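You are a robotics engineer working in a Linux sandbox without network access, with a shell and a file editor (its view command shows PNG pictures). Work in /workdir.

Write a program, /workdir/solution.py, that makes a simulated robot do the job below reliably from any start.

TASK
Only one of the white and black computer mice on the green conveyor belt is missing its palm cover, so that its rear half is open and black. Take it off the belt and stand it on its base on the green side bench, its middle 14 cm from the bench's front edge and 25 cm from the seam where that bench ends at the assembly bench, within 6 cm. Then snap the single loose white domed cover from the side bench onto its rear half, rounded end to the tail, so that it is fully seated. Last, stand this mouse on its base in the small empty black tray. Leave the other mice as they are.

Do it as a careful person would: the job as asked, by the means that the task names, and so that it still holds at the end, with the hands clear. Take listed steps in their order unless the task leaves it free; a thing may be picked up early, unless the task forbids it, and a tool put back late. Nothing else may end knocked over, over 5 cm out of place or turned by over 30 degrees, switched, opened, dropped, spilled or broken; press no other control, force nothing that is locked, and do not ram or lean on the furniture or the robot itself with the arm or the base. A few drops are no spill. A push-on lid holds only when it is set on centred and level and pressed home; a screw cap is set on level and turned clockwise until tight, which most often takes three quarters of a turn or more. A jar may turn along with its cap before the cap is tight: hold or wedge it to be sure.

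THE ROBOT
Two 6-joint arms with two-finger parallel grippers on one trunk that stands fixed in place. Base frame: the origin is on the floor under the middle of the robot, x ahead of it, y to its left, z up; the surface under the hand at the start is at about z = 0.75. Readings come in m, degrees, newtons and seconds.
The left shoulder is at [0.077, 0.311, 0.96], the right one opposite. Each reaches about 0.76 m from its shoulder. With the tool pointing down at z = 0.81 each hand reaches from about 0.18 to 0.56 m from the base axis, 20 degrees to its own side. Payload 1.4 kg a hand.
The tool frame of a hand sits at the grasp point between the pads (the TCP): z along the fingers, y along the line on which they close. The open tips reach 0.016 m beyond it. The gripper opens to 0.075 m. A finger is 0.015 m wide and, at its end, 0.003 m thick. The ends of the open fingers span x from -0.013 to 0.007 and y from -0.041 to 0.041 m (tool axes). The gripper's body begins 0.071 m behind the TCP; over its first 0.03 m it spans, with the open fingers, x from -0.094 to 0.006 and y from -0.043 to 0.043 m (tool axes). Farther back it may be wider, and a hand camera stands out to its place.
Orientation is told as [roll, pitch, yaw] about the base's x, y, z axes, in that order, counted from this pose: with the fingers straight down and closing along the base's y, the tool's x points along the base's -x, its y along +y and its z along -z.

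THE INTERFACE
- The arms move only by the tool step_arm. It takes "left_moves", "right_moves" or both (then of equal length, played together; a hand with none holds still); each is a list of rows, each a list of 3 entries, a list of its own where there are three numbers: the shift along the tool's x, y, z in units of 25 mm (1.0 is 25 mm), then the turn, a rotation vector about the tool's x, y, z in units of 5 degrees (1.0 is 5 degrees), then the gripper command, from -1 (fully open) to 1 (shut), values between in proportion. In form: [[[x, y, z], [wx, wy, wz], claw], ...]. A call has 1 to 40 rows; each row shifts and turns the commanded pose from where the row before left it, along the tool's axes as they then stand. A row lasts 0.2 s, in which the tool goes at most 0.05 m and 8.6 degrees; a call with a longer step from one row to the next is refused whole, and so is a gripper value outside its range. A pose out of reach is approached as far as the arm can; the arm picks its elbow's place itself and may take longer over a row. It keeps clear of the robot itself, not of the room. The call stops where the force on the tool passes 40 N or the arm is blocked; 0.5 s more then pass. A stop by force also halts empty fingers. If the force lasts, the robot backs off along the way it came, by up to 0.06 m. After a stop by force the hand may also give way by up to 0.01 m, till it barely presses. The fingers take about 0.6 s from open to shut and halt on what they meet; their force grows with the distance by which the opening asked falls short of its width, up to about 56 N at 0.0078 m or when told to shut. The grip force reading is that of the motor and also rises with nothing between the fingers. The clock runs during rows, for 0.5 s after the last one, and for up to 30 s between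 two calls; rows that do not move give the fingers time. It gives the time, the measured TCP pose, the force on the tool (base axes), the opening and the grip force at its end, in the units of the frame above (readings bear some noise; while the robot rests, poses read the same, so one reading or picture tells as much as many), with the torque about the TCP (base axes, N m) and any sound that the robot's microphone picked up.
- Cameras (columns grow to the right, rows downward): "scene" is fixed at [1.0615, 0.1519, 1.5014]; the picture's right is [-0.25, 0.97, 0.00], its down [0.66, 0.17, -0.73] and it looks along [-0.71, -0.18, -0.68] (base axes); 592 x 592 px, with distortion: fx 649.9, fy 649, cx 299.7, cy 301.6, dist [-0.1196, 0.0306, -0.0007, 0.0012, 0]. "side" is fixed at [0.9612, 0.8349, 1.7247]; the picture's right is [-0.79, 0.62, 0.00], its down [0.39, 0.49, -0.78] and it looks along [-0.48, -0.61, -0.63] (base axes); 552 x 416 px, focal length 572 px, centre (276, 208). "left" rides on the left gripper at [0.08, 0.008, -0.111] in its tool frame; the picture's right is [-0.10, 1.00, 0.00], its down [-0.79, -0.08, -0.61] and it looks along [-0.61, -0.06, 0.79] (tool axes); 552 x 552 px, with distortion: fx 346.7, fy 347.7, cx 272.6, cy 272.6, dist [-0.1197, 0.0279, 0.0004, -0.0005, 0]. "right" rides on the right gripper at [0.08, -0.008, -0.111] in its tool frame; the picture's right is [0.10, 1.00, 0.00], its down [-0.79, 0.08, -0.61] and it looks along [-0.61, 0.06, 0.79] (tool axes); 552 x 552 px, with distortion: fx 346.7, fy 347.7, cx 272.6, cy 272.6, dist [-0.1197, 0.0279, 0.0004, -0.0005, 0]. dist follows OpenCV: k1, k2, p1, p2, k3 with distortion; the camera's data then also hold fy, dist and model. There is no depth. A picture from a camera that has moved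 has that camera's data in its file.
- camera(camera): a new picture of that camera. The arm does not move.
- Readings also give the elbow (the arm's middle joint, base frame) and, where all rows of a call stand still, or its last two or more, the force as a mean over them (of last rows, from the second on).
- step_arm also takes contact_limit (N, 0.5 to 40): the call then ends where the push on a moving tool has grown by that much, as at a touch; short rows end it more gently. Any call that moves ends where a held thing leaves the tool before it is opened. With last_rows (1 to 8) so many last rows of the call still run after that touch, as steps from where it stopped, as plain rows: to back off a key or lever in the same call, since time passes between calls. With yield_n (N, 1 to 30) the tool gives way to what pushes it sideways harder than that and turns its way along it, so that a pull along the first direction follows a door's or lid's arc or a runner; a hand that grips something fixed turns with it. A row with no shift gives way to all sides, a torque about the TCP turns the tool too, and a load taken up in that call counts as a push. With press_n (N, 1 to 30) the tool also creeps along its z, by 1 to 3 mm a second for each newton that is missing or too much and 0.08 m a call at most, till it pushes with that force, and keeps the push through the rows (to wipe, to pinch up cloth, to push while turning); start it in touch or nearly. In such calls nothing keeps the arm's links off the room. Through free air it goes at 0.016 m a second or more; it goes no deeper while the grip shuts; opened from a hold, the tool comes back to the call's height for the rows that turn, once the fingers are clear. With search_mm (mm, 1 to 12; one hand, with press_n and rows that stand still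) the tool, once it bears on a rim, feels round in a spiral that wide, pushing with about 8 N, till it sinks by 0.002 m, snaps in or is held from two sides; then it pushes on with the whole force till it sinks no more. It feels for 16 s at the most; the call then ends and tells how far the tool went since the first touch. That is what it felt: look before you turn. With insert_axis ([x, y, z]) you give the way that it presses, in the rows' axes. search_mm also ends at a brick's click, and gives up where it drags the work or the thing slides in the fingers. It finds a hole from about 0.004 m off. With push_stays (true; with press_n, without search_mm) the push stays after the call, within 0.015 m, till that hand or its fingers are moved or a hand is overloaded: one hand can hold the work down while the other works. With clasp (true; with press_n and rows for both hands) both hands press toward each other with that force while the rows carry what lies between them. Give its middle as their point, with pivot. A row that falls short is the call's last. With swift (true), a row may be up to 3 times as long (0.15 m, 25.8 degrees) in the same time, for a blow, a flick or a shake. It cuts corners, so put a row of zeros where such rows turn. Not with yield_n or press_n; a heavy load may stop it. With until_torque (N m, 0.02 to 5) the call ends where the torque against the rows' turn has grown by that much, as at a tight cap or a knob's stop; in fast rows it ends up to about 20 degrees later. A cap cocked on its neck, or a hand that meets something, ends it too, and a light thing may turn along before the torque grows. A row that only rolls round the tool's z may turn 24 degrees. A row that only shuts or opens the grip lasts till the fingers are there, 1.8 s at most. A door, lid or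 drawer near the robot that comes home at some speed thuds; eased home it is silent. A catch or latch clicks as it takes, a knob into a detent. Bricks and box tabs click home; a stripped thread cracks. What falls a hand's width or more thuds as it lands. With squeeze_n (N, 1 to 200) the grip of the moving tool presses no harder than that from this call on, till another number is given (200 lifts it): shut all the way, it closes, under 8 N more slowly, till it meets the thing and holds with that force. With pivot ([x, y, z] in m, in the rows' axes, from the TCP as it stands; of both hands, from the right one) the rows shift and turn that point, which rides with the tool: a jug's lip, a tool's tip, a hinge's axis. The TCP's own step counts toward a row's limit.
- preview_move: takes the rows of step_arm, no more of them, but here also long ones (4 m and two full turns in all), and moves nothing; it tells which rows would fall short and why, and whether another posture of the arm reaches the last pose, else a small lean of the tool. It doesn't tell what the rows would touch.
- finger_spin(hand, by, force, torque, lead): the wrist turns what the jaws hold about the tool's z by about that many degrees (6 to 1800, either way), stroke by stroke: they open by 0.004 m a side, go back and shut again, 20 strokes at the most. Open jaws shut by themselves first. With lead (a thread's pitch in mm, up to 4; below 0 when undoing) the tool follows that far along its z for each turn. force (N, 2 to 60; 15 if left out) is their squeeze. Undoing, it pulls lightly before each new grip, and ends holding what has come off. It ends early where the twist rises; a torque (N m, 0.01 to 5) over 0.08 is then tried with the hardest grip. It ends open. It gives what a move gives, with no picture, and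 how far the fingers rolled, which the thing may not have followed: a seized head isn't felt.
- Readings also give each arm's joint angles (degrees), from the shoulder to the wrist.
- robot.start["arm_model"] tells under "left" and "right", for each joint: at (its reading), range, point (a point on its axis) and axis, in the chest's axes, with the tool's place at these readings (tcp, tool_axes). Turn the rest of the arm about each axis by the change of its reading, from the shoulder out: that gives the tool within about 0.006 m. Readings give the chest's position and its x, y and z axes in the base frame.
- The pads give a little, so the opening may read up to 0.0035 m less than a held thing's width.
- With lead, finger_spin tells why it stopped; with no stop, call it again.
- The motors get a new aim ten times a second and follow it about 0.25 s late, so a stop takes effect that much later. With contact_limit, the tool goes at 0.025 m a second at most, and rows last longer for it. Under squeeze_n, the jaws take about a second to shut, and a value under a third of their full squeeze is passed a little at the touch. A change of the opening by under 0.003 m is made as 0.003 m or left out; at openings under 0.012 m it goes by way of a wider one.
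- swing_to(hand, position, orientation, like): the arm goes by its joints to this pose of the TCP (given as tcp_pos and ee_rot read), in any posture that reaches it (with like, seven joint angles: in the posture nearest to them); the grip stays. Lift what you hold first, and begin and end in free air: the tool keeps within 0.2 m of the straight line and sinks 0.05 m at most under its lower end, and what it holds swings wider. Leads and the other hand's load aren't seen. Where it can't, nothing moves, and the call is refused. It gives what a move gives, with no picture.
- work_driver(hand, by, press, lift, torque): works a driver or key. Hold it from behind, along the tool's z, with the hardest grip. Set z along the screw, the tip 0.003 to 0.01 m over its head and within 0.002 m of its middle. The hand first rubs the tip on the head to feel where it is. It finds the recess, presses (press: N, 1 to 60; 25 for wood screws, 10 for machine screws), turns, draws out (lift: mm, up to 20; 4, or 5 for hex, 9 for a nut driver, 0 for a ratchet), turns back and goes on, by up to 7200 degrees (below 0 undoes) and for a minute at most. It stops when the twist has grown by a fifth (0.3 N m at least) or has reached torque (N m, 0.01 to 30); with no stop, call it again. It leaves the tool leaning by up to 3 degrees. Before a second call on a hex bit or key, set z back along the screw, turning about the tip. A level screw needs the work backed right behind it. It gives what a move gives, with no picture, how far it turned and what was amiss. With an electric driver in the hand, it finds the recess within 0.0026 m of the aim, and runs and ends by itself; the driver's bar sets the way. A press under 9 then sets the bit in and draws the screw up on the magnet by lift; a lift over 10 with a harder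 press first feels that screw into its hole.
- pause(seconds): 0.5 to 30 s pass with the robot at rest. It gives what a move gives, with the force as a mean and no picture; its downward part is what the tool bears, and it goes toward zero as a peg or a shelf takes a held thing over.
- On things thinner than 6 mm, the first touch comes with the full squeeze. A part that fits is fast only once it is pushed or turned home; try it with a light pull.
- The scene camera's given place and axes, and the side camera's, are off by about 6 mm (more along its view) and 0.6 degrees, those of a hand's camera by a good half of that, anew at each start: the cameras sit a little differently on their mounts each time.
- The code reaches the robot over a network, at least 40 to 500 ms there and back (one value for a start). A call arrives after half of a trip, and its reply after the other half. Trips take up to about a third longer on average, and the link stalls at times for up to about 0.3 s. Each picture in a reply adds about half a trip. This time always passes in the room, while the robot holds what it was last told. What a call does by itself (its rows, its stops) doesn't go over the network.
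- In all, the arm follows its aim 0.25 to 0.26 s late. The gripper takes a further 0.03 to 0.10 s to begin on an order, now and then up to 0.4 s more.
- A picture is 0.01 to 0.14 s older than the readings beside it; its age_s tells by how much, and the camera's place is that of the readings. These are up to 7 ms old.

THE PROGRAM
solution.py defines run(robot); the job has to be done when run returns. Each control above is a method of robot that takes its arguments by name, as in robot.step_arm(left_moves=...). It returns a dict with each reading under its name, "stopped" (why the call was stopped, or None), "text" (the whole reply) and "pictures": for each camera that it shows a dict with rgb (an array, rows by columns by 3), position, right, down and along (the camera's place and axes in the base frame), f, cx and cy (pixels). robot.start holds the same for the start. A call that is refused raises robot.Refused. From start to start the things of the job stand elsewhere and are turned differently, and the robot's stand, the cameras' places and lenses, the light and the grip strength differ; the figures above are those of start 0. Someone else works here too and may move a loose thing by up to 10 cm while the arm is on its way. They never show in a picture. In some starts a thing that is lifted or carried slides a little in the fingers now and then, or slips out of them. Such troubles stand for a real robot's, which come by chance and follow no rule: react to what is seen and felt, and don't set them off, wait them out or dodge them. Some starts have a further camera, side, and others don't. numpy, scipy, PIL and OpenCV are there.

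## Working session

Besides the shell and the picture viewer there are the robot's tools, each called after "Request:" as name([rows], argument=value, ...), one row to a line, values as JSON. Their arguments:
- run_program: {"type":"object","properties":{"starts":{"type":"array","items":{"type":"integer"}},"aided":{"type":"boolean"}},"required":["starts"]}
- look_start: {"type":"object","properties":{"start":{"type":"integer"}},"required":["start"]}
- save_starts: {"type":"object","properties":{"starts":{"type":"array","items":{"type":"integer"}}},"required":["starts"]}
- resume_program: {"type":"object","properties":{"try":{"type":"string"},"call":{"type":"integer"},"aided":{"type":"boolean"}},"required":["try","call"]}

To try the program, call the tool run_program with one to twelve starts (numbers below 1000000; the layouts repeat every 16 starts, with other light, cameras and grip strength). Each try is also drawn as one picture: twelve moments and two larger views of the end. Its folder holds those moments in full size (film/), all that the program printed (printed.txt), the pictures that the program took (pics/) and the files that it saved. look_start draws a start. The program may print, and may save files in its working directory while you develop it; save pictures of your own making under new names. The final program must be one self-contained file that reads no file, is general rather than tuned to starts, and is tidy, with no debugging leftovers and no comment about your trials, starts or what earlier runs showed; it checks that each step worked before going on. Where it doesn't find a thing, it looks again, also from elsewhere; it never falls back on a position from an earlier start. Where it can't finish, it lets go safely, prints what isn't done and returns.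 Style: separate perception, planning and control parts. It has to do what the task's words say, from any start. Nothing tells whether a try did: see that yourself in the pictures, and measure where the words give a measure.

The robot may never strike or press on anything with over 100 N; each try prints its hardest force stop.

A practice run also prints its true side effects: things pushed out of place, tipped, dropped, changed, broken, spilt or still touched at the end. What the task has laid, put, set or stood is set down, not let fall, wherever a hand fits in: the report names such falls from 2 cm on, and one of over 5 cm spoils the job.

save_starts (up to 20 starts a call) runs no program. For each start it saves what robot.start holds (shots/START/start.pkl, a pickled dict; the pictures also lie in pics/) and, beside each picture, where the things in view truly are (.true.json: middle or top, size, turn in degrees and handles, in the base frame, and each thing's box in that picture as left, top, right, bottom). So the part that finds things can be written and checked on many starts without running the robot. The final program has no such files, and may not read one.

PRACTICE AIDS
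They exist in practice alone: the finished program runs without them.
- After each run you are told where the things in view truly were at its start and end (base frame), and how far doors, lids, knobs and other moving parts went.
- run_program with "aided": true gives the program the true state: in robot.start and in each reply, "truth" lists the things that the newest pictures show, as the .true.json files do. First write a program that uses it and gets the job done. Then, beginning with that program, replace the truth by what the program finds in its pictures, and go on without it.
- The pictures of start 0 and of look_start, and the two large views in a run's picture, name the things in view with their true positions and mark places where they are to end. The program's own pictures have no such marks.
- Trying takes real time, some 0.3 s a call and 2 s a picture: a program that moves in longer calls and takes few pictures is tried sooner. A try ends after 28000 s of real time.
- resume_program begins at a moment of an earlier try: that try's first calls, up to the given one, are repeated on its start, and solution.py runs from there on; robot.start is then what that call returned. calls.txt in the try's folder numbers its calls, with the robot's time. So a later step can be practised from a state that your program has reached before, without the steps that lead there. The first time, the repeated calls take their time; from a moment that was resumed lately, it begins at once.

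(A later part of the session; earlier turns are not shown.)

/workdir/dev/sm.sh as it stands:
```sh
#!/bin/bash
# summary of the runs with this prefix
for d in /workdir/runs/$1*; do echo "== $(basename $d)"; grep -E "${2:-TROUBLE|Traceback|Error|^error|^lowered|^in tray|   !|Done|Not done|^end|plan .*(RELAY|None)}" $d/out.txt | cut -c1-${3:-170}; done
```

Request:
run_program(starts=[16,17,22,26,30,31])

```text
start 16: the program ran to its end; ended at 413 s after 234 calls; force stops 0; side effects: none; picture: runs/020_start16/film.png
truly, at the start (base frame, m): loose-covered mouse middle [0.583, 0.174, 0.772], turned 64.0 degrees; side bench top [0.34, 0.08, 0.75], turned -90.0 degrees; black tray top [0.318, -0.278, 0.754], turned 28.0 degrees; white palm cover middle [0.34, -0.07, 0.762], turned -90.0 degrees; bag of light guides middle [0.355, 0.5, 0.798], turned -90.0 degrees; black parts tray middle [0.318, -0.278, 0.76], turned 28.0 degrees; frosted light guide middle [0.515, -0.215, 0.757], turned -81.0 degrees; frosted light guide middle [0.53, -0.238, 0.759], turned 0.0 degrees; frosted light guide middle [0.543, -0.225, 0.752], turned -157.0 degrees; frosted light guide middle [0.545, -0.239, 0.758], turned -134.0 degrees; left mouse button middle [0.558, -0.024, 0.78], turned to -0.0 degrees (shut 0.0, open 1.0); frosted light guide middle [0.548, -0.251, 0.76], turned -110.0 degrees; yellow thumb button middle [0.568, -0.04, 0.775], slid to -0.0 (shut 0.0, open 0.001); scroll wheel middle [0.555, -0.004, 0.777], turned to -0.0 degrees (shut 0.0, open 360.0); frosted light guide middle [0.555, -0.264, 0.77], turned -180.0 degrees; frosted light guide middle [0.556, -0.268, 0.761], turned -111.0 degrees
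truly, at the end (base frame, m): loose-covered mouse middle [0.319, -0.278, 0.773], turned 34.0 degrees; side bench top [0.34, 0.08, 0.75], turned -90.0 degrees; black tray top [0.318, -0.278, 0.754], turned 28.0 degrees; bag of light guides middle [0.355, 0.5, 0.798], turned -90.0 degrees; right mouse button middle [0.319, -0.31, 0.781], turned to -0.0 degrees (shut 0.0, open 1.0); scroll wheel middle [0.339, -0.307, 0.778], turned to -0.0 degrees (shut 0.0, open 360.0); yellow speed button middle [0.325, -0.286, 0.788], slid to -0.0 (shut 0.0, open 0.001); left mouse button middle [0.349, -0.29, 0.781], turned to -0.0 degrees (shut 0.0, open 1.0); frosted light guide middle [0.313, -0.269, 0.782], turned 34.0 degrees; yellow thumb button middle [0.352, -0.271, 0.776], slid to -0.0 (shut 0.0, open 0.001); black parts tray middle [0.318, -0.278, 0.76], turned 28.0 degrees; white palm cover middle [0.298, -0.246, 0.778], turned 34.0 degrees; right mouse button middle [0.574, 0.318, 0.78], turned to -0.0 degrees (shut 0.0, open 1.0); scroll wheel middle [0.566, 0.3, 0.777], turned to -0.0 degrees (shut 0.0, open 360.0); frosted light guide middle [0.53, -0.238, 0.759], turned 0.0 degrees; frosted light guide middle [0.556, -0.268, 0.761], turned -111.0 degrees
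truly, parts that move: left mouse button turns from 0 (shut) to 1 (open) degrees: -0 at the start, -0 to -0 on the way, -0 at the end; yellow thumb button slides from 0 (shut) to 1 (open) mm: -0 at the start, -0 to -0 on the way, -0 at the end; scroll wheel turns from 0 (shut) to 360 (open) degrees: -0 at the start, -0 to -0 on the way, -0 at the end; left mouse button turns from 0 (shut) to 1 (open) degrees: -0 at the start, -0 to -0 on the way, -0 at the end; left mouse button turns from 0 (shut) to 1 (open) degrees: -0 at the start, -0 to -0 on the way, -0 at the end; right mouse button turns from 0 (shut) to 1 (open) degrees: -0 at the start, -0 to -0 on the way, -0 at the end; right mouse button turns from 0 (shut) to 1 (open) degrees: -0 at the start, -0 to -0 on the way, -0 at the end; left mouse button turns from 0 (shut) to 1 (open) degrees: -0 at the start, -0 to -0 on the way, -0 at the end
Looking again, because the tray is not where it was
Looking again, because the tray is not where it was
Done.
end 234 t=412

start 17: the program ran to its end; ended at 1060 s after 562 calls; force stops 0; side effects: none; picture: runs/020_start17/film.png
truly, at the start (base frame, m): loose-covered mouse middle [0.527, 0.21, 0.772], turned -153.0 degrees; side bench top [0.29, 0.13, 0.75], turned -90.0 degrees; black tray top [0.233, -0.307, 0.754], turned 3.0 degrees; bag of light guides middle [0.305, 0.55, 0.798], turned -90.0 degrees; white palm cover middle [0.29, -0.02, 0.762], turned -90.0 degrees; left mouse button middle [0.504, 0.689, 0.78], turned to -0.0 degrees (shut 0.0, open 1.0); scroll wheel middle [0.5, 0.709, 0.777], turned to -0.0 degrees (shut 0.0, open 360.0); yellow speed button middle [0.524, 0.703, 0.787], slid to -0.0 (shut 0.0, open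 0.001); right mouse button middle [0.524, 0.368, 0.78], turned to -0.0 degrees (shut 0.0, open 1.0); right mouse button middle [0.512, 0.724, 0.78], turned to -0.0 degrees (shut 0.0, open 1.0); scroll wheel middle [0.516, 0.35, 0.777], turned to -0.0 degrees (shut 0.0, open 360.0); finished mouse middle [0.534, 0.7, 0.772], turned -104.0 degrees; yellow speed button middle [0.541, 0.35, 0.787], slid to -0.0 (shut 0.0, open 0.001); left mouse button middle [0.524, 0.332, 0.78], turned to -0.0 degrees (shut 0.0, open 1.0); black parts tray middle [0.233, -0.307, 0.76], turned 3.0 degrees; finished mouse middle [0.551, 0.35, 0.772], turned -90.0 degrees
truly, at the end (base frame, m): loose-covered mouse middle [0.257, -0.069, 0.769], turned -155.0 degrees; side bench top [0.29, 0.13, 0.75], turned -90.0 degrees; black tray top [0.233, -0.307, 0.754], turned 3.0 degrees; bag of light guides middle [0.305, 0.55, 0.798], turned -90.0 degrees; black parts tray middle [0.233, -0.307, 0.76], turned 3.0 degrees; right mouse button middle [0.524, 0.368, 0.78], turned to -0.0 degrees (shut 0.0, open 1.0); scroll wheel middle [0.516, 0.35, 0.777], turned to -0.0 degrees (shut 0.0, open 360.0); left mouse button middle [0.524, 0.332, 0.78], turned to -0.0 degrees (shut 0.0, open 1.0); yellow speed button middle [0.541, 0.35, 0.787], slid to -0.0 (shut 0.0, open 0.001); finished mouse middle [0.551, 0.35, 0.772], turned -90.0 degrees; frosted light guide middle [0.561, 0.35, 0.781], turned -90.0 degrees; white palm cover middle [0.589, 0.35, 0.777], turned -90.0 degrees; frosted light guide middle [0.506, -0.218, 0.761], turned -111.0 degrees; frosted light guide middle [0.505, -0.214, 0.77], turned -180.0 degrees; frosted light guide middle [0.52, -0.225, 0.762], turned -8.0 degrees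; frosted light guide middle [0.512, -0.224, 0.754], turned -131.0 degrees
truly, parts that move: left mouse button turns from 0 (shut) to 1 (open) degrees: -0 at the start, -0 to -0 on the way, -0 at the end; scroll wheel turns from 0 (shut) to 360 (open) degrees: -0 at the start, -0 to -0 on the way, -0 at the end; yellow speed button slides from 0 (shut) to 1 (open) mm: -0 at the start, -0 to -0 on the way, -0 at the end; right mouse button turns from 0 (shut) to 1 (open) degrees: -0 at the start, -0 to -0 on the way, -0 at the end; right mouse button turns from 0 (shut) to 1 (open) degrees: -0 at the start, -0 to -0 on the way, -0 at the end; scroll wheel turns from 0 (shut) to 360 (open) degrees: -0 at the start, -0 to -0 on the way, -0 at the end; left mouse button turns from 0 (shut) to 1 (open) degrees: -0 at the start, -0 to -0 on the way, -0 at the end; right mouse button turns from 0 (shut) to 1 (open) degrees: -0 at the start, -0 to -0 on the way, -0 at the end
Looking again, because the tray is not where it was
Looking again, because the tray is not where it was
Looking again, because the tray is not where it was
Looking again, because the tray is not where it was
Looking again, because the tray is not where it was
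Looking again, because the tray is not where it was
Looking again, because the tray is not where it was
Looking again, because the tray is n

start 22: the program ran to its end; ended at 311 s after 164 calls; force stops 0; side effects: none; picture: runs/020_start22/film.png
truly, at the start (base frame, m): loose-covered mouse middle [0.694, 0.196, 0.772], turned 77.0 degrees; side bench top [0.39, 0.13, 0.75], turned -90.0 degrees; black tray top [0.414, -0.223, 0.754], turned 88.0 degrees; white palm cover middle [0.39, -0.02, 0.762], turned -90.0 degrees; black parts tray middle [0.414, -0.223, 0.76], turned 88.0 degrees; scroll wheel middle [0.605, 0.046, 0.777], turned to -0.0 degrees (shut 0.0, open 360.0); right mouse button middle [0.618, 0.061, 0.78], turned to -0.0 degrees (shut 0.0, open 1.0); frosted light guide middle [0.565, -0.165, 0.757], turned -81.0 degrees; left mouse button middle [0.608, 0.026, 0.78], turned to -0.0 degrees (shut 0.0, open 1.0); yellow speed button middle [0.629, 0.039, 0.787], slid to -0.0 (shut 0.0, open 0.001); frosted light guide middle [0.58, -0.188, 0.759], turned 0.0 degrees; yellow thumb button middle [0.618, 0.01, 0.775], slid to -0.0 (shut 0.0, open 0.001); frosted light guide middle [0.593, -0.175, 0.752], turned -157.0 degrees; frosted light guide middle [0.595, -0.189, 0.758], turned -134.0 degrees; frosted light guide middle [0.598, -0.201, 0.76], turned -110.0 degrees; finished mouse middle [0.638, 0.037, 0.772], turned -105.0 degrees
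truly, at the end (base frame, m): loose-covered mouse middle [0.418, -0.221, 0.773], turned 96.0 degrees; side bench top [0.39, 0.13, 0.75], turned -90.0 degrees; black tray top [0.414, -0.223, 0.754], turned 88.0 degrees; bag of light guides middle [0.405, 0.55, 0.798], turned -90.0 degrees; white palm cover middle [0.38, -0.226, 0.778], turned 96.0 degrees; frosted light guide middle [0.407, -0.222, 0.782], turned 96.0 degrees; yellow speed button middle [0.428, -0.22, 0.788], slid to -0.0 (shut 0.0, open 0.001); right mouse button middle [0.446, -0.237, 0.781], turned to -0.0 degrees (shut 0.0, open 1.0); black parts tray middle [0.414, -0.223, 0.76], turned 88.0 degrees; scroll wheel middle [0.452, -0.218, 0.778], turned to -0.0 degrees (shut 0.0, open 360.0); left mouse button middle [0.442, -0.2, 0.781], turned to -0.0 degrees (shut 0.0, open 1.0); yellow thumb button middle [0.427, -0.189, 0.776], slid to -0.0 (shut 0.0, open 0.001); scroll wheel middle [0.616, 0.35, 0.777], turned to -0.0 degrees (shut 0.0, open 360.0); right mouse button middle [0.624, 0.368, 0.78], turned to -0.0 degrees (shut 0.0, open 1.0); left mouse button middle [0.624, 0.332, 0.78], turned to -0.0 degrees (shut 0.0, open 1.0); yellow speed button middle [0.641, 0.35, 0.787], slid to -0.0 (shut 0.0, open 0.001)
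truly, parts that move: scroll wheel turns from 0 (shut) to 360 (open) degrees: -0 at the start, -0 to -0 on the way, -0 at the end; right mouse button turns from 0 (shut) to 1 (open) degrees: -0 at the start, -0 to -0 on the way, -0 at the end; left mouse button turns from 0 (shut) to 1 (open) degrees: -0 at the start, -0 to -0 on the way, -0 at the end; yellow speed button slides from 0 (shut) to 1 (open) mm: -0 at the start, -0 to -0 on the way, -0 at the end; yellow thumb button slides from 0 (shut) to 1 (open) mm: -0 at the start, -0 to -0 on the way, -0 at the end; left mouse button turns from 0 (shut) to 1 (open) degrees: -0 at the start, -0 to -0 on the way, -0 at the end; left mouse button turns from 0 (shut) to 1 (open) degrees: -0 at the start, -0 to -0 on the way, -0 at the end; right mouse button turns from 0 (shut) to 1 (open) degrees: -0 at the start, -0 to -0 on the way, -0 at the end
Done.
end 164 t=311

start 26: the program ran to its end; ended at 296 s after 151 calls; force stops 0; side effects: none; picture: runs/020_start26/film.png
truly, at the start (base frame, m): loose-covered mouse middle [0.697, 0.188, 0.772], turned -93.0 degrees; side bench top [0.39, 0.18, 0.75], turned -90.0 degrees; black tray top [0.421, -0.154, 0.754], turned 13.0 degrees; white palm cover middle [0.39, 0.03, 0.762], turned -90.0 degrees; black parts tray middle [0.421, -0.154, 0.76], turned 13.0 degrees; scroll wheel middle [0.605, 0.096, 0.777], turned to -0.0 degrees (shut 0.0, open 360.0); right mouse button middle [0.618, 0.111, 0.78], turned to -0.0 degrees (shut 0.0, open 1.0); left mouse button middle [0.608, 0.076, 0.78], turned to -0.0 degrees (shut 0.0, open 1.0); yellow speed button middle [0.629, 0.089, 0.787], slid to -0.0 (shut 0.0, open 0.001); yellow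 thumb button middle [0.618, 0.06, 0.775], slid to -0.0 (shut 0.0, open 0.001); finished mouse middle [0.638, 0.087, 0.772], turned -105.0 degrees; frosted light guide middle [0.649, 0.084, 0.781], turned -105.0 degrees; scroll wheel middle [0.662, 0.19, 0.777], turned to -0.0 degrees (shut 0.0, open 360.0); left mouse button middle [0.669, 0.171, 0.78], turned to -0.0 degrees (shut 0.0, open 1.0); right mouse button middle [0.671, 0.208, 0.78], turned to -0.0 degrees (shut 0.0, open 1.0); frosted light guide middle [0.565, -0.115, 0.757], turned -81.0 degrees
truly, at the end (base frame, m): loose-covered mouse middle [0.423, -0.155, 0.773], turned -168.0 degrees; side bench top [0.39, 0.18, 0.75], turned -90.0 degrees; black tray top [0.421, -0.154, 0.754], turned 13.0 degrees; bag of light guides middle [0.405, 0.6, 0.798], turned -90.0 degrees; white palm cover middle [0.431, -0.193, 0.778], turned -168.0 degrees; frosted light guide middle [0.425, -0.165, 0.782], turned -168.0 degrees; yellow thumb button middle [0.39, -0.149, 0.776], slid to -0.0 (shut 0.0, open 0.001); yellow speed button middle [0.421, -0.145, 0.788], slid to -0.0 (shut 0.0, open 0.001); scroll wheel middle [0.616, 0.4, 0.777], turned to -0.0 degrees (shut 0.0, open 360.0); right mouse button middle [0.624, 0.418, 0.78], turned to -0.0 degrees (shut 0.0, open 1.0); left mouse button middle [0.4, -0.133, 0.781], turned to -0.0 degrees (shut 0.0, open 1.0); black parts tray middle [0.421, -0.154, 0.76], turned 13.0 degrees; left mouse button middle [0.624, 0.382, 0.78], turned to -0.0 degrees (shut 0.0, open 1.0); yellow speed button middle [0.641, 0.4, 0.787], slid to -0.0 (shut 0.0, open 0.001); scroll wheel middle [0.416, -0.121, 0.778], turned to -0.0 degrees (shut 0.0, open 360.0); right mouse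 button middle [0.435, -0.125, 0.781], turned to -0.0 degrees (shut 0.0, open 1.0)
truly, parts that move: scroll wheel turns from 0 (shut) to 360 (open) degrees: -0 at the start, -0 to -0 on the way, -0 at the end; right mouse button turns from 0 (shut) to 1 (open) degrees: -0 at the start, -0 to -0 on the way, -0 at the end; left mouse button turns from 0 (shut) to 1 (open) degrees: -0 at the start, -0 to -0 on the way, -0 at the end; yellow speed button slides from 0 (shut) to 1 (open) mm: -0 at the start, -0 to -0 on the way, -0 at the end; yellow thumb button slides from 0 (shut) to 1 (open) mm: -0 at the start, -0 to -0 on the way, -0 at the end; scroll wheel turns from 0 (shut) to 360 (open) degrees: -0 at the start, -0 to -0 on the way, -0 at the end; left mouse button turns from 0 (shut) to 1 (open) degrees: -0 at the start, -0 to -0 on the way, -0 at the end; right mouse button turns from 0 (shut) to 1 (open) degrees: -0 at the start, -0 to -0 on the way, -0 at the end
Done.
end 151 t=296

start 30: the program ran to its end; ended at 747 s after 282 calls; force stops 0; side effects: none; picture: runs/020_start30/film.png
truly, at the start (base frame, m): loose-covered mouse middle [0.714, 0.155, 0.772], turned -119.0 degrees; side bench top [0.34, 0.08, 0.75], turned -90.0 degrees; black tray top [0.38, -0.287, 0.754], turned -72.0 degrees; white palm cover middle [0.34, -0.07, 0.762], turned -90.0 degrees; black parts tray middle [0.38, -0.287, 0.76], turned -72.0 degrees; frosted light guide middle [0.515, -0.215, 0.757], turned -81.0 degrees; frosted light guide middle [0.53, -0.238, 0.759], turned 0.0 degrees; frosted light guide middle [0.543, -0.225, 0.752], turned -157.0 degrees; frosted light guide middle [0.545, -0.239, 0.758], turned -134.0 degrees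; frosted light guide middle [0.548, -0.251, 0.76], turned -110.0 degrees; frosted light guide middle [0.555, -0.264, 0.77], turned -180.0 degrees; frosted light guide middle [0.556, -0.268, 0.761], turned -111.0 degrees; frosted light guide middle [0.57, -0.252, 0.767], turned 52.0 degrees; left mouse button middle [0.558, -0.024, 0.78], turned to -0.0 degrees (shut 0.0, open 1.0); frosted light guide middle [0.562, -0.274, 0.754], turned -131.0 degrees; yellow thumb button middle [0.568, -0.04, 0.775], slid to -0.0 (shut 0.0, open 0.001)
truly, at the end (base frame, m): loose-covered mouse middle [0.35, 0.094, 0.769], turned -172.0 degrees; side bench top [0.34, 0.08, 0.75], turned -90.0 degrees; black tray top [0.38, -0.287, 0.754], turned -72.0 degrees; bag of light guides middle [0.355, 0.5, 0.798], turned -90.0 degrees; black parts tray middle [0.38, -0.287, 0.76], turned -72.0 degrees; left mouse button middle [0.554, 0.639, 0.78], turned to -0.0 degrees (shut 0.0, open 1.0); right mouse button middle [0.574, 0.318, 0.78], turned to -0.0 degrees (shut 0.0, open 1.0); scroll wheel middle [0.566, 0.3, 0.777], turned to -0.0 degrees (shut 0.0, open 360.0); frosted light guide middle [0.53, -0.238, 0.759], turned 0.0 degrees; frosted light guide middle [0.556, -0.268, 0.761], turned -111.0 degrees; frosted light guide middle [0.555, -0.264, 0.77], turned -180.0 degrees; frosted light guide middle [0.548, -0.251, 0.76], turned -110.0 degrees; right mouse button middle [0.562, 0.674, 0.78], turned to -0.0 degrees (shut 0.0, open 1.0); frosted light guide middle [0.562, -0.274, 0.754], turned -131.0 degrees; frosted light guide middle [0.57, -0.275, 0.762], turned -8.0 degrees; frosted light guide middle [0.515, -0.215, 0.757], turned -81.0 degrees
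truly, parts that move: left mouse button turns from 0 (shut) to 1 (open) degrees: -0 at the start, -0 to -0 on the way, -0 at the end; yellow thumb button slides from 0 (shut) to 1 (open) mm: -0 at the start, -0 to -0 on the way, -0 at the end; left mouse button turns from 0 (shut) to 1 (open) degrees: -0 at the start, -0 to -0 on the way, -0 at the end; left mouse button turns from 0 (shut) to 1 (open) degrees: -0 at the start, -0 to -0 on the way, -0 at the end; right mouse button turns from 0 (shut) to 1 (open) degrees: -0 at the start, -0 to -0 on the way, -0 at the end; scroll wheel turns from 0 (shut) to 360 (open) degrees: -0 at the start, -0 to -0 on the way, -0 at the end; right mouse button turns from 0 (shut) to 1 (open) degrees: -0 at the start, -0 to -0 on the way, -0 at the end; left mouse button turns from 0 (shut) to 1 (open) degrees: -0 at the start, -0 to -0 on the way, -0 at the end
Looking again, because no hand can take the mouse
Looking again, because no hand can take the mouse
Looking again, because no hand can take the mouse
Looking again, because no hand can take the mouse
Looking again, because no hand can take the mouse
Looking again, because no hand can take the mouse
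Looking again, because no hand can take the mouse
Looking again, because no hand can take the mouse

start 31: the program ran to its end; ended at 189 s after 119 calls; force stops 0; side effects: none; picture: runs/020_start31/film.png
truly, at the start (base frame, m): loose-covered mouse middle [0.645, 0.188, 0.772], turned -130.0 degrees; side bench top [0.34, 0.13, 0.75], turned -90.0 degrees; black tray top [0.352, -0.268, 0.754], turned 120.0 degrees; bag of light guides middle [0.355, 0.55, 0.798], turned -90.0 degrees; white palm cover middle [0.34, -0.02, 0.762], turned -90.0 degrees; black parts tray middle [0.352, -0.268, 0.76], turned 120.0 degrees; frosted light guide middle [0.515, -0.165, 0.757], turned -81.0 degrees; frosted light guide middle [0.53, -0.188, 0.759], turned 0.0 degrees; frosted light guide middle [0.545, -0.189, 0.758], turned -134.0 degrees; frosted light guide middle [0.543, -0.175, 0.752], turned -157.0 degrees; frosted light guide middle [0.548, -0.201, 0.76], turned -110.0 degrees; frosted light guide middle [0.555, -0.214, 0.77], turned -180.0 degrees; frosted light guide middle [0.556, -0.218, 0.761], turned -111.0 degrees; frosted light guide middle [0.57, -0.202, 0.767], turned 52.0 degrees; frosted light guide middle [0.562, -0.224, 0.754], turned -131.0 degrees; frosted light guide middle [0.57, -0.225, 0.762], turned -8.0 degrees
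truly, at the end (base frame, m): loose-covered mouse middle [0.322, 0.15, 0.769], turned 174.0 degrees; side bench top [0.34, 0.13, 0.75], turned -90.0 degrees; black tray top [0.352, -0.268, 0.754], turned 120.0 degrees; white palm cover middle [0.327, 0.048, 0.762], turned -178.0 degrees; frosted light guide middle [0.321, 0.14, 0.778], turned 174.0 degrees; yellow speed button middle [0.323, 0.16, 0.784], slid to -0.0 (shut 0.0, open 0.001); yellow thumb button middle [0.293, 0.166, 0.772], slid to -0.0 (shut 0.0, open 0.001); right mouse button middle [0.343, 0.175, 0.777], turned to -0.0 degrees (shut 0.0, open 1.0); left mouse button middle [0.307, 0.179, 0.777], turned to -0.0 degrees (shut 0.0, open 1.0); scroll wheel middle [0.326, 0.185, 0.774], turned to -0.0 degrees (shut 0.0, open 360.0); scroll wheel middle [0.555, 0.046, 0.777], turned to -0.0 degrees (shut 0.0, open 360.0); left mouse button middle [0.558, 0.026, 0.78], turned to -0.0 degrees (shut 0.0, open 1.0); right mouse button middle [0.568, 0.061, 0.78], turned to -0.0 degrees (shut 0.0, open 1.0); yellow speed button middle [0.579, 0.039, 0.787], slid to -0.0 (shut 0.0, open 0.001); finished mouse middle [0.588, 0.037, 0.772], turned -105.0 degrees; black parts tray middle [0.352, -0.268, 0.76], turned 120.0 degrees
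truly, parts that move: right mouse button turns from 0 (shut) to 1 (open) degrees: -0 at the start, -0 to -0 on the way, -0 at the end; scroll wheel turns from 0 (shut) to 360 (open) degrees: -0 at the start, -0 to -0 on the way, -0 at the end; left mouse button turns from 0 (shut) to 1 (open) degrees: -0 at the start, -0 to -0 on the way, -0 at the end; yellow speed button slides from 0 (shut) to 1 (open) mm: -0 at the start, -0 to -0 on the way, -0 at the end; yellow thumb button slides from 0 (shut) to 1 (open) mm: -0 at the start, -0 to -0 on the way, -0 at the end; scroll wheel turns from 0 (shut) to 360 (open) degrees: -0 at the start, -0 to -0 on the way, -0 at the end; left mouse button turns from 0 (shut) to 1 (open) degrees: -0 at the start, -0 to -0 on the way, -0 at the end; left mouse button turns from 0 (shut) to 1 (open) degrees: -0 at the start, -0 to -0 on the way, -0 at the end
Looking again, because the open mouse is not where it was
Traceback (most recent call last):
end 119 t=188
```

```bash
cd /workdir/dev && ./sm.sh 020 'TROUBLE|Error|^error|^lowered|^in tray|   !|Not done|plan .*(RELAY|None)' 150 | awk '/^==/{n=0} n++<16'; tail -22 ../runs/020_start31/out.txt | cut -c1-160
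```

```text
== 020_start16
lowered 34 expected 21 went 18 F [1.0, 0.9, 1.9, 3.2, 5.8]
error 78 [-0.1 -0.5  0.8  0.2  0.1 -0.2] True
   ! 87 step_arm ['heard: snap']
error 95 [ 0.1  0.1 -0.6 -0.2  0.  -0.3] True
   TROUBLE 121 the tray is not where it was ['stand_in_tray', 'sight']
lowered 140 expected 49 went 47 F [-0.2, 0.1, 0.4, 1.8, 2.7]
   TROUBLE 170 the tray is not where it was ['stand_in_tray', 'sight']
lowered 189 expected 49 went 48 F [-0.7, 1.2, 0.6, 3.4, 4.3]
lowered 227 expected 32 went 29 F [1.5, 2.4, 3.8, 3.7, 5.2]
in tray [ 1.6  0.1  7.4 -2.6 -0.1  6.9] True
== 020_start17
lowered 34 expected 24 went 23 F [2.3, 0.2, 1.4, 1.2, 4.6]
error 78 [ 0.2 -0.2  1.4  0.4  0.2 -0.2] True
   ! 85 step_arm ['heard: snap']
error 91 [ 0.1  0.3  0.   0.2  0.1 -0.1] True
   TROUBLE 117 the tray is not where it was ['stand_in_tray', 'sight']
lowered 136 expected 49 went 50 F [1.3, 0.4, -1.2, -0.9, 3.3]
   TROUBLE 163 the tray is not where it was ['stand_in_tray', 'sight']
lowered 183 expected 50 went 51 F [-4.8, 0.7, 1.4, 2.4, 5.0]
   TROUBLE 212 the tray is not where it was ['stand_in_tray', 'sight']
lowered 231 expected 50 went 50 F [0.8, 0.8, 0.0, 1.7, 4.3]
   TROUBLE 258 the tray is not where it was ['stand_in_tray', 'sight']
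lowered 278 expected 50 went 51 F [0.6, 0.9, 1.2, 3.4, 4.0]
   TROUBLE 307 the tray is not where it was ['stand_in_tray', 'sight']
lowered 326 expected 48 went 48 F [1.5, 0.7, 1.3, 1.2, 4.1]
   TROUBLE 354 the tray is not where it was ['stand_in_tray', 'sight']
== 020_start22
lowered 48 expected 22 went 19 F [0.3, 1.0, 2.6, 3.2, 3.3]
error 91 [0.4 0.1 0.9 0.1 0.1 0. ] True
   ! 102 step_arm ['heard: snap']
error 108 [ 0.1  0.2 -0.7 -0.3  0.1  0.1] True
lowered 155 expected 32 went 30 F [1.5, 0.9, 1.7, 2.3, 4.8]
in tray [  -2.1    3.2    7.7    0.1    3.8 -172.1] True
== 020_start26
   ! 51 step_arm ['heard: click']
lowered 51 expected 49 went 52 F [0.4, 1.7, 2.7, 3.9, 4.1]
error 92 [ 0.2  0.1  1.2  0.4 -0.1  0.1] True
   ! 99 step_arm ['heard: snap']
error 105 [ 0.2  0.1 -0.5 -0.2 -0.1  0.1] True
lowered 142 expected 32 went 32 F [0.2, 0.4, 1.0, 1.7, 3.0]
in tray [  1.9   0.2   6.6  -0.4  -1.2 179.1] True
== 020_start30
   ! 40 step_arm ['heard: click']
lowered 40 expected 23 went 19 F [0.9, 0.2, 0.8, 2.9, 5.1]
error 82 [ 0.1 -0.3  0.9  0.  -0.2  0.3] True
   ! 91 step_arm ['heard: snap']
error 97 [ 0.2  0.  -0.1  0.  -0.1  0.1] True
  plan 97 mouse (347 90 750 h-82 l1) None
  plan 100 mouse (345 86 750 h-82 l1) None
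  plan 104 mouse (346 107 757 h-85 l3) None
   TROUBLE 104 no hand can take the mouse ['stand_in_tray', 'fetch']
  plan 114 mouse (346 101 749 h-81 l0) None
  plan 117 mouse (345 86 751 h-82 l1) None
  plan 121 mouse (346 108 757 h-85 l3) None
   TROUBLE 121 no hand can take the mouse ['stand_in_tray', 'fetch']
  plan 134 mouse (346 101 749 h-81 l0) None
  plan 137 mouse (346 86 751 h-82 l0) None
== 020_start31
lowered 36 expected 24 went 22 F [0.7, 1.5, 2.4, 4.3, 5.0]
  plan 40 cover (323 -16 749 h0 l0) None
  plan 45 cover (338 -1 753 h1 l3) right y24 h89 t0 -> (364 -47 750 h0 l0) z22 RELAY room 32
lowered 68 expected 22 went 18 F [1.3, 0.8, 1.7, 3.4, 4.9]
   TROUBLE 98 the open mouse is not where it was ['bring_cover', 'sight']
lowered 116 expected 51 went 47 F [1.5, 2.2, 2.1, 3.2, 5.0]
TypeError: can't multiply sequence by non-int of type 'numpy.bool'
      . 98 open mouse ['0.04/239', '0.39/182'] None
    ? 98 open mouse 0.14 [] 1.2s
   TROUBLE 98 the open mouse is not where it was ['bring_cover', 'sight']
Looking again, because the open mouse is not where it was
# 98 t=163 recover
lowered 116 expected 51 went 47 F [1.5, 2.2, 2.1, 3.2, 5.0]
# 119 t=188 survey
Traceback (most recent call last):
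  File "solution.py", line 1501, in run
    try: _run(SPY)
         ~~~~^^^^^
  File "solution.py", line 1402, in run
    job.survey()
    ~~~~~~~~~~^^
  File "solution.py", line 1476, in g
    try: return f(self, *a, **k)
                ~^^^^^^^^^^^^^^^
  File "solution.py", line 1113, in survey
    kinds = ["mouse", "open mouse"] if self.snapped else ["open mouse"] + ["mouse"] * self.on_bench
                                                                          ~~~~~~~~~~^~~~~~~~~~~~~~~
TypeError: can't multiply sequence by non-int of type 'numpy.bool'
end 119 t=188
```

```bash
cd /workdir/dev; ls; wc -l src/*; cat src/70_job*
```

```text
base0.py
build.sh
cam0.py
ed.py
exp1.py
exp2.py
exp3.py
f3.pkl
fit2.py
fit3.py
fitfinger.py
fitmodel.py
hull.py
kin.py
kin0.py
lib.py
m1.png
m2.png
model1.pkl
model2.pkl
model3.pkl
model4.pkl
mont.py
p3.pkl
q3.pkl
sfm.py
sfm2.py
sfm3.py
show.py
sm.sh
src
src_v1
src_v2
sv0.pkl
sv1.pkl
t.py
t10.py
t11.py
t12.py
t13.py
t14.py
t2.py
t3.py
t4.py
t5.py
t6.py
t7.py
t8.py
t9.py
tail.py
zoom.py
   86 src/10_geom.py
  116 src/20_shapes.py
  136 src/30_view.py
  156 src/31_fit.py
   44 src/32_locate.py
   53 src/33_bench.py
   67 src/40_kin.py
  201 src/41_plan.py
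  157 src/60_arm.py
  396 src/70_job.py
 1412 total


# ======================================================================================
# The job
# ======================================================================================

GOAL_ON_BENCH = pose((0.14, 0.25, 0))       # from the front edge, and from the seam
BENCH_DEPTH = 0.31                          # from the front edge to the belt
SQUEEZE = {"open mouse": 22, "mouse": 22, "cover": 12}
PRESSES = ((39, 28), (41, 31), (37, 31))    # where along the mouse (mm), and how hard (N)
WORK_AREA = flat_pose(0.45, 0.0, TABLE_HEIGHT, 0)
LOOKOUTS = (("right", 0.36, -0.12), ("left", 0.6, 0.2), ("left", 0.36, 0.1), ("right", 0.34, -0.35),
            ("right", 0.6, -0.02), ("left", 0.62, 0.38))
MOST_STEPS, MOST_TROUBLES = 24, 10


def centred(error, slack=1):
    """Whether a cover at this pose relative to its seat lies in its guides."""
    return max(*abs(error[:3, 3]) / MM / [1.4, 1.4, 2.8], np.linalg.norm(rotvec(error)) / 2.2) < slack


def stands_in(tray, mouse):
    """Whether a mouse stands upright on the tray's floor."""
    local = inv(tray) @ mouse
    inside = (abs(apply(local, footprint("mouse"))[:, :2]) < np.array(BLOCKS["tray"][:2]) * MM - 2 * MM).all()
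    return inside and lean_of(local) < 6 and local[2, 3] < TRAY_FLOOR + 11 * MM


class Job:
    """What is known of the room, and the steps of the work."""

    def __init__(self, robot):
        self.robot = robot
        self.arms = {side: Arm(robot, side) for side in SIDES}
        self.working = None
        self.bench = None
        self.mouse, self.cover, self.tray = Thing("open mouse"), Thing("cover"), Thing("tray")
        self.other_mice = []
        self.on_bench = self.in_tray = False
        self.presses = 0

    @property
    def covered(self):
        """Whether the cover lies on the mouse, snapped or not."""
        return self.mouse.kind == "mouse"

    @property
    def snapped(self):
        return self.covered and any(arm.heard_snap for arm in self.arms.values())

    def forget_snap(self):
        for arm in self.arms.values():
            arm.heard_snap = False

    # ---------------------------------------------------------------- looking

    def use(self, side):
        """Takes all other arms out of the way, and returns this one."""
        for arm in self.arms.values():
            if arm.side != side:
                arm.park()
        self.working = side
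        return self.arms.get(side)

    def overviews(self):
        """Pictures of the work area: of the fixed cameras, and then of the hands from several places."""
        self.use(None)
        for name in ("scene", "side"):
            if name in self.robot.start["pictures"]:
                yield View(self.robot.camera(camera=name)["pictures"][name])
        for side, x, y in LOOKOUTS:
            arm = self.use(side)
            arm.travel(viewpoint(side, arm.mount, np.array([x, y, TABLE_HEIGHT]), 0, 0.42))
            yield arm.look()

    def loose_things(self):
        return [self.mouse, self.tray] + [self.cover] * (not self.covered)

    def obstacles(self, thing):
        return [other for other in self.loose_things() + self.other_mice if other is not thing]

    def find(self, view, kind, guess, radius, spread=180):
        """The pose of the job's own thing of this kind, leaving aside what belongs to the other mice; or None."""
        for T in find_all(view, kind, guess, radius, spread):
            across, along, _ = apply(inv(self.bench), T[:3, 3])
            if kind == "mouse" and across > BENCH_DEPTH + 0.04 and along > -0.02:
                continue
            if kind == "cover" and (across > BENCH_DEPTH or along < -0.12):
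                continue
            if across > 0 and clearance(T[None, :3, 3], 0, self.other_mice) > 5 * MM:
                return T
        return None

    def survey(self):
        """Finds the bench and the loose things, with as many pictures as it takes."""
        views = [View(picture) for picture in self.robot.start["pictures"].values()]
        kinds = ["mouse", "open mouse"] if self.snapped else ["open mouse"] + ["mouse"] * self.on_bench
        seen = []
        for view in self.overviews():
            views.append(view)
            if self.bench is None:
                self.bench = find_bench(views)
                if self.bench is None:
                    continue
            if not seen:
                mice = [T for T in find_all(view, "mouse", WORK_AREA, 0.52)
                        if apply(inv(self.bench), T[:3, 3])[0] > BENCH_DEPTH + 0.04]
                self.other_mice = [Thing("mouse", T) for T in mice] or self.other_mice
            for thing in (self.mouse, self.tray, self.cover):
                if thing in seen or thing not in self.loose_things():
                    continue
                around = (WORK_AREA, 0.52) if thing.T is None else (level(thing.T), 0.3)
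                for kind in kinds if thing is self.mouse else [thing.kind]:
                    T = self.find(view, kind, *around)
                    if T is not None:
                        thing.kind, thing.T = kind, T
                        seen.append(thing)
                        break
            missing = [thing for thing in self.loose_things() if thing not in seen]
            if not missing:
                self.working = None
                if not self.covered:
                    self.on_bench = self.on_bench and self.mouse_at_goal(0.045)
                    self.forget_snap()
                return
        raise Trouble("the %s is not in sight" % ("bench's seam" if self.bench is None else missing[0].kind))

    def inspect(self, arm, thing, heading):
        """Looks at a thing and its neighbours from a little way off."""
        arm.travel(viewpoint(arm.side, arm.mount, level(thing.T)[:3, 3], heading, 0.27))
        view = arm.look()
        T = self.find(view, thing.kind, level(thing.T), 0.045, 15)
        T = self.find(view, thing.kind, level(thing.T), 0.14) if T is None else T
        if T is None:
            raise Trouble("the %s is not where it was" % thing.kind)
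        thing.T = T
        for other in self.obstacles(thing):
            if gap_between(other.T, thing.T)[0] < 0.2:
                other.T = (find_all(view, other.kind, level(other.T), 0.045, 15) + [other.T])[0]

    def sight(self, view, thing, radius=0.03, held=False):
        """Updates the pose of a thing that should be within a radius of where it was."""
        T = track(view, thing.kind, thing.T, held)
        if T is None:
            T = (find_all(view, thing.kind, thing.T, radius, 15 if radius < 0.05 else 180) + [None])[0]
        if T is None:
            raise Trouble("the %s is not where it was" % thing.kind)
        thing.T = T

    def check_hold(self, arm):
        """Sees how the load lies in the fingers now; returns the picture, with the load masked."""
        view, thing = arm.look(), arm.load
        thing.T = arm.T @ arm.held
        if not arm.holds():
            raise Trouble("the %s is not in the fingers" % thing.kind)
        self.sight(view, thing, held=True)
        arm.held = inv(arm.T) @ thing.T
        mask_out(view, thing.kind, thing.T)
        return view

    def cover_error(self, view):
        """Sees the cover and the mouse under it in one picture; returns the cover's pose relative to its seat."""
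        body = Thing("open mouse", self.mouse.T)
        self.sight(view, self.cover)
        mask_out(view, "cover", self.cover.T)
        self.sight(view, body)
        self.mouse.T = body.T
        return inv(self.mouse.T @ SEAT) @ self.cover.T

    def mouse_at_goal(self, within):
        return np.linalg.norm((self.mouse.T - self.bench @ GOAL_ON_BENCH)[:2, 3]) < within and lean_of(self.mouse.T) < 15

    # ---------------------------------------------------------------- handling

    def descend(self, arm, thing, tool, heights):
        """Brings the tool down to a pose on a thing, and looks at each height before it goes on."""
        def aim(height):
            return thing.T @ pose((0, 0, height)) @ tool

        arm.travel(aim(heights[0]))
        for height in heights:
            for _ in range(3):
                if joint_room(arm.side, aim(height)) < -2:
                    raise Trouble("the %s is out of reach" % thing.kind)
                arm.move(aim(height), 0.05, 1.2 * MM + 0.05 * height)
                self.sight(arm.look(), thing)
                miss = gap_between(arm.T, aim(height))[0]
                if miss < 2.5 * MM + 0.07 * height:
                    break
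            if miss > 6 * MM + 0.15 * height:
                raise Trouble("the hand does not get to the %s" % thing.kind)

    def pick(self, arm, thing, grasp, heights, lift):
        """Grips a thing and lifts it; returns the pose in which it rested."""
        self.descend(arm, thing, grasp, heights)
        arm.shut(SQUEEZE[thing.kind])
        if not arm.holds():
            raise Trouble("the fingers missed the %s" % thing.kind)
        self.sight(arm.look(), thing)
        rest = thing.T
        arm.load, arm.held = thing, inv(arm.T) @ rest
        arm.move(shifted(arm.T, lift * UP), 0.05)
        self.check_hold(arm)
        return rest

    def fetch(self, thing, base, ends, costs):
        """Takes a thing and carries it over the best of the ends, which are given in the frame of the base.

        Returns the arm that holds it; or None, if it had to set the thing down on the way.
        """
        def plan(sides):
            return plan_carry(thing, base.T @ ends, costs, self.bench, self.obstacles(thing), sides)

        rough = plan(SIDES)
        heading = heading_of(thing.T @ rough.grasp) if rough else 0
        first = rough.side if rough else "left" if thing.T[1, 3] > 0 else "right"
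        for side in sorted(SIDES, key=lambda side: side != first):
            arm = self.use(side)
            self.inspect(arm, thing, heading)
            carry = plan([side])
            if carry:
                break
        else:
            raise Trouble("no hand can take the %s" % thing.kind)
        rest = self.pick(arm, thing, carry.grasp, (HOVER, 15 * MM, 0), carry.height)
        arm.move(carried_over(rest, carry.end, carry.height) @ inv(arm.held), 0.1)
        if carry.relay:
            self.set_down(arm, carry.height)
            return None
        return arm

    def let_go(self, arm):
        """Opens the fingers and lifts them clear; returns the picture from there."""
        arm.load.T = arm.T @ arm.held
        arm.open()
        arm.move(shifted(arm.T, HOVER * UP), 0.06)
        return arm.look()

    def set_down(self, arm, height):
        """Lowers the load from about this height until it stands, lets go, and sees where it is."""
        thing = arm.load
        self.check_hold(arm)
        arm.lower(height)
        self.sight(self.let_go(arm), thing)

    def put_aside(self, arm):
        """Takes the load over the nearest free spot of the side bench."""
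        thing = arm.load
        spots = free_spots(thing.kind, self.bench, self.obstacles(thing))
        tools = np.array([carried_over(thing.T, spot, CARRY_HEIGHTS[-1]) for spot in spots]) @ inv(arm.held)
        tools = tools[joint_room(arm.side, pose(-CARRY_HEIGHTS[-1] * UP) @ tools) > 5]
        tools = tools[joint_room(arm.side, tools) > 5]
        if len(tools):
            nearest = min(tools, key=lambda T: np.dot(gap_between(arm.T, T), (1, 0.002)))
            arm.rise(nearest[2, 3])
            arm.move(nearest, 0.08)

    def recover(self):
        """Leaves both hands empty, open and clear of the things."""
        for arm in self.arms.values():
            if arm.load is not None:
                arm.load.T = arm.T @ arm.held
            if arm.load is not None and arm.holds():
                with suppress(Trouble):
                    self.put_aside(arm)
                with suppress(Trouble):
                    arm.lower((arm.T @ arm.held)[2, 3] - TABLE_HEIGHT)
                arm.load.T = arm.T @ arm.held
            with suppress(Trouble):
                if arm.claw > 0:
                    arm.open()
                arm.rise(FREE_HEIGHT)

    # ---------------------------------------------------------------- the steps

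    def stand_on_bench(self):
        ends, costs = bench_ends(self.bench @ GOAL_ON_BENCH, self.cover.T, self.tray.T)
        arm = self.fetch(self.mouse, Thing("floor", np.eye(4)), ends, costs)
        if arm:
            self.set_down(arm, (arm.T @ arm.held)[2, 3] - TABLE_HEIGHT)
            self.on_bench = self.mouse_at_goal(0.025)

    def bring_cover(self):
        arm = self.fetch(self.cover, self.mouse, np.array([SEAT]), np.zeros(1))
        if arm:
            expected = self.mouse.T
            self.sight(self.check_hold(arm), self.mouse, 0.14)
            if not self.mouse_at_goal(0.045) and gap_between(expected, self.mouse.T)[0] > 0.03:
                raise Trouble("the mouse is no longer at its place on the bench")
            self.lay_cover(arm, (38, 24, 12, 6, 3))

    def lay_cover(self, arm, heights):
        """Guides the held cover down to its seat by these heights (mm), watching both, and lets go of it."""
        def over_seat(height):
            return self.mouse.T @ pose((0, 0.5 * MM, height)) @ SEAT @ inv(arm.held)

        for height in np.array(heights) * MM:
            for _ in range(3 if height > 5 * MM else 5):
                if joint_room(arm.side, over_seat(height)) < -1:
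                    raise Trouble("the cover's seat is out of reach")
                arm.move(over_seat(height), 0.04, 0.8 * MM + 0.04 * height)
                self.sight(self.check_hold(arm), self.mouse)
                miss = np.linalg.norm((inv(self.mouse.T) @ self.cover.T - SEAT)[:2, 3] - [0, 0.5 * MM])
                if miss < 0.7 * MM + 0.12 * height:
                    break
        arm.push(over_seat(0), arm.held[:3, 3], -2.5 * self.mouse.T[:3, 2])
        self.mouse.kind = "mouse"
        self.let_go(arm)

    def seat_cover(self):
        """Presses the cover home if it lies centred on the mouse, and else lays it anew."""
        hand = hand_for_seat(self.mouse.T, self.working)
        if hand is None:
            raise Trouble("no hand can reach the cover's seat")
        side, grasp = hand
        if side != self.working:
            self.inspect(self.use(side), self.mouse, heading_of(self.mouse.T @ SEAT @ grasp))
            self.cover.T = self.mouse.T @ SEAT
        arm = self.arms[side]
        arm.travel(pose(HOVER * UP) @ self.cover.T @ grasp)
        if centred(self.cover_error(arm.look())) and self.presses < len(PRESSES):
            self.presses += 1
            self.press(arm, heading_of(SEAT @ grasp), *PRESSES[self.presses - 1])
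            arm.travel(pose(HOVER * UP) @ self.cover.T @ grasp)
            if not centred(self.cover_error(arm.look()), 2):
                self.forget_snap()
        else:
            self.presses = 0
            self.pick(arm, self.cover, grasp, (15 * MM, 0), 8 * MM)
            self.mouse.kind = "open mouse"
            self.sight(self.check_hold(arm), self.mouse)
            self.lay_cover(arm, (8, 3))

    def press(self, arm, heading, y, force):
        """Pushes on the cover's dome with the shut fingertips."""
        tool = tips_at(y, np.interp(y, [33, 47], [40.2, 33.9]), heading)
        arm.shut(30)
        self.descend(arm, self.mouse, tool, (15 * MM, 4 * MM))
        arm.push(self.mouse.T @ tool, (0, 0, 16 * MM), -force * self.mouse.T[:3, 2])
        arm.ease_off(12 * MM)
        arm.move(shifted(arm.T, 10 * MM * UP), 0.05)
        arm.open()
        self.cover.T = self.mouse.T @ SEAT

    def stand_in_tray(self):
        ends, costs = tray_ends(np.eye(4))
        arm = self.fetch(self.mouse, self.tray, ends, costs)
        if not arm:
            return
        height = CARRY_HEIGHTS[1] - TRAY_FLOOR
        self.sight(self.check_hold(arm), self.tray, 0.14)
        k = best_end(arm.side, arm.T, arm.held, self.tray.T @ ends, costs)
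        if k is None:
            raise Trouble("the tray is out of reach")
        for _ in range(4):
            arm.move(pose(height * UP) @ self.tray.T @ ends[k] @ inv(arm.held), 0.06, 2 * MM)
            self.sight(self.check_hold(arm), self.tray)
            if np.linalg.norm((inv(self.tray.T) @ self.mouse.T)[:2, 3]) < 4 * MM:
                break
        self.set_down(arm, height)
        self.check_tray(arm)

    def check_tray(self, arm):
        arm.travel(viewpoint(arm.side, arm.mount, self.tray.T[:3, 3], heading_of(arm.T), 0.27))
        view = arm.look()
        self.sight(view, self.mouse)
        mask_out(view, "mouse", self.mouse.T)
        self.sight(view, self.tray)
        self.in_tray = stands_in(self.tray.T, self.mouse.T)

    def steps_left(self):
        steps = ((self.on_bench, self.stand_on_bench, "standing the mouse on the side bench"),
                 (self.covered, self.bring_cover, "laying the cover on the mouse"),
                 (self.snapped, self.seat_cover, "snapping the cover home"),
                 (self.in_tray, self.stand_in_tray, "standing the mouse in the tray"))
        return [(step, words) for done, step, words in steps if not done]


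def run(robot):
    job, surveyed, troubles = Job(robot), False, 0
    for _ in range(MOST_STEPS):
        if not job.steps_left() or troubles == MOST_TROUBLES:
            break
        try:
            if not surveyed:
                job.survey()
                surveyed = True
            job.steps_left()[0][0]()
        except Trouble as trouble:
            print("Looking again, because", trouble)
            surveyed, troubles = False, troubles + 1
            job.recover()
    with suppress(Trouble):
        job.use(None)
    left = [words for _, words in job.steps_left()]
    print("Not done: " + "; ".join(left) if left else "Done.")
```

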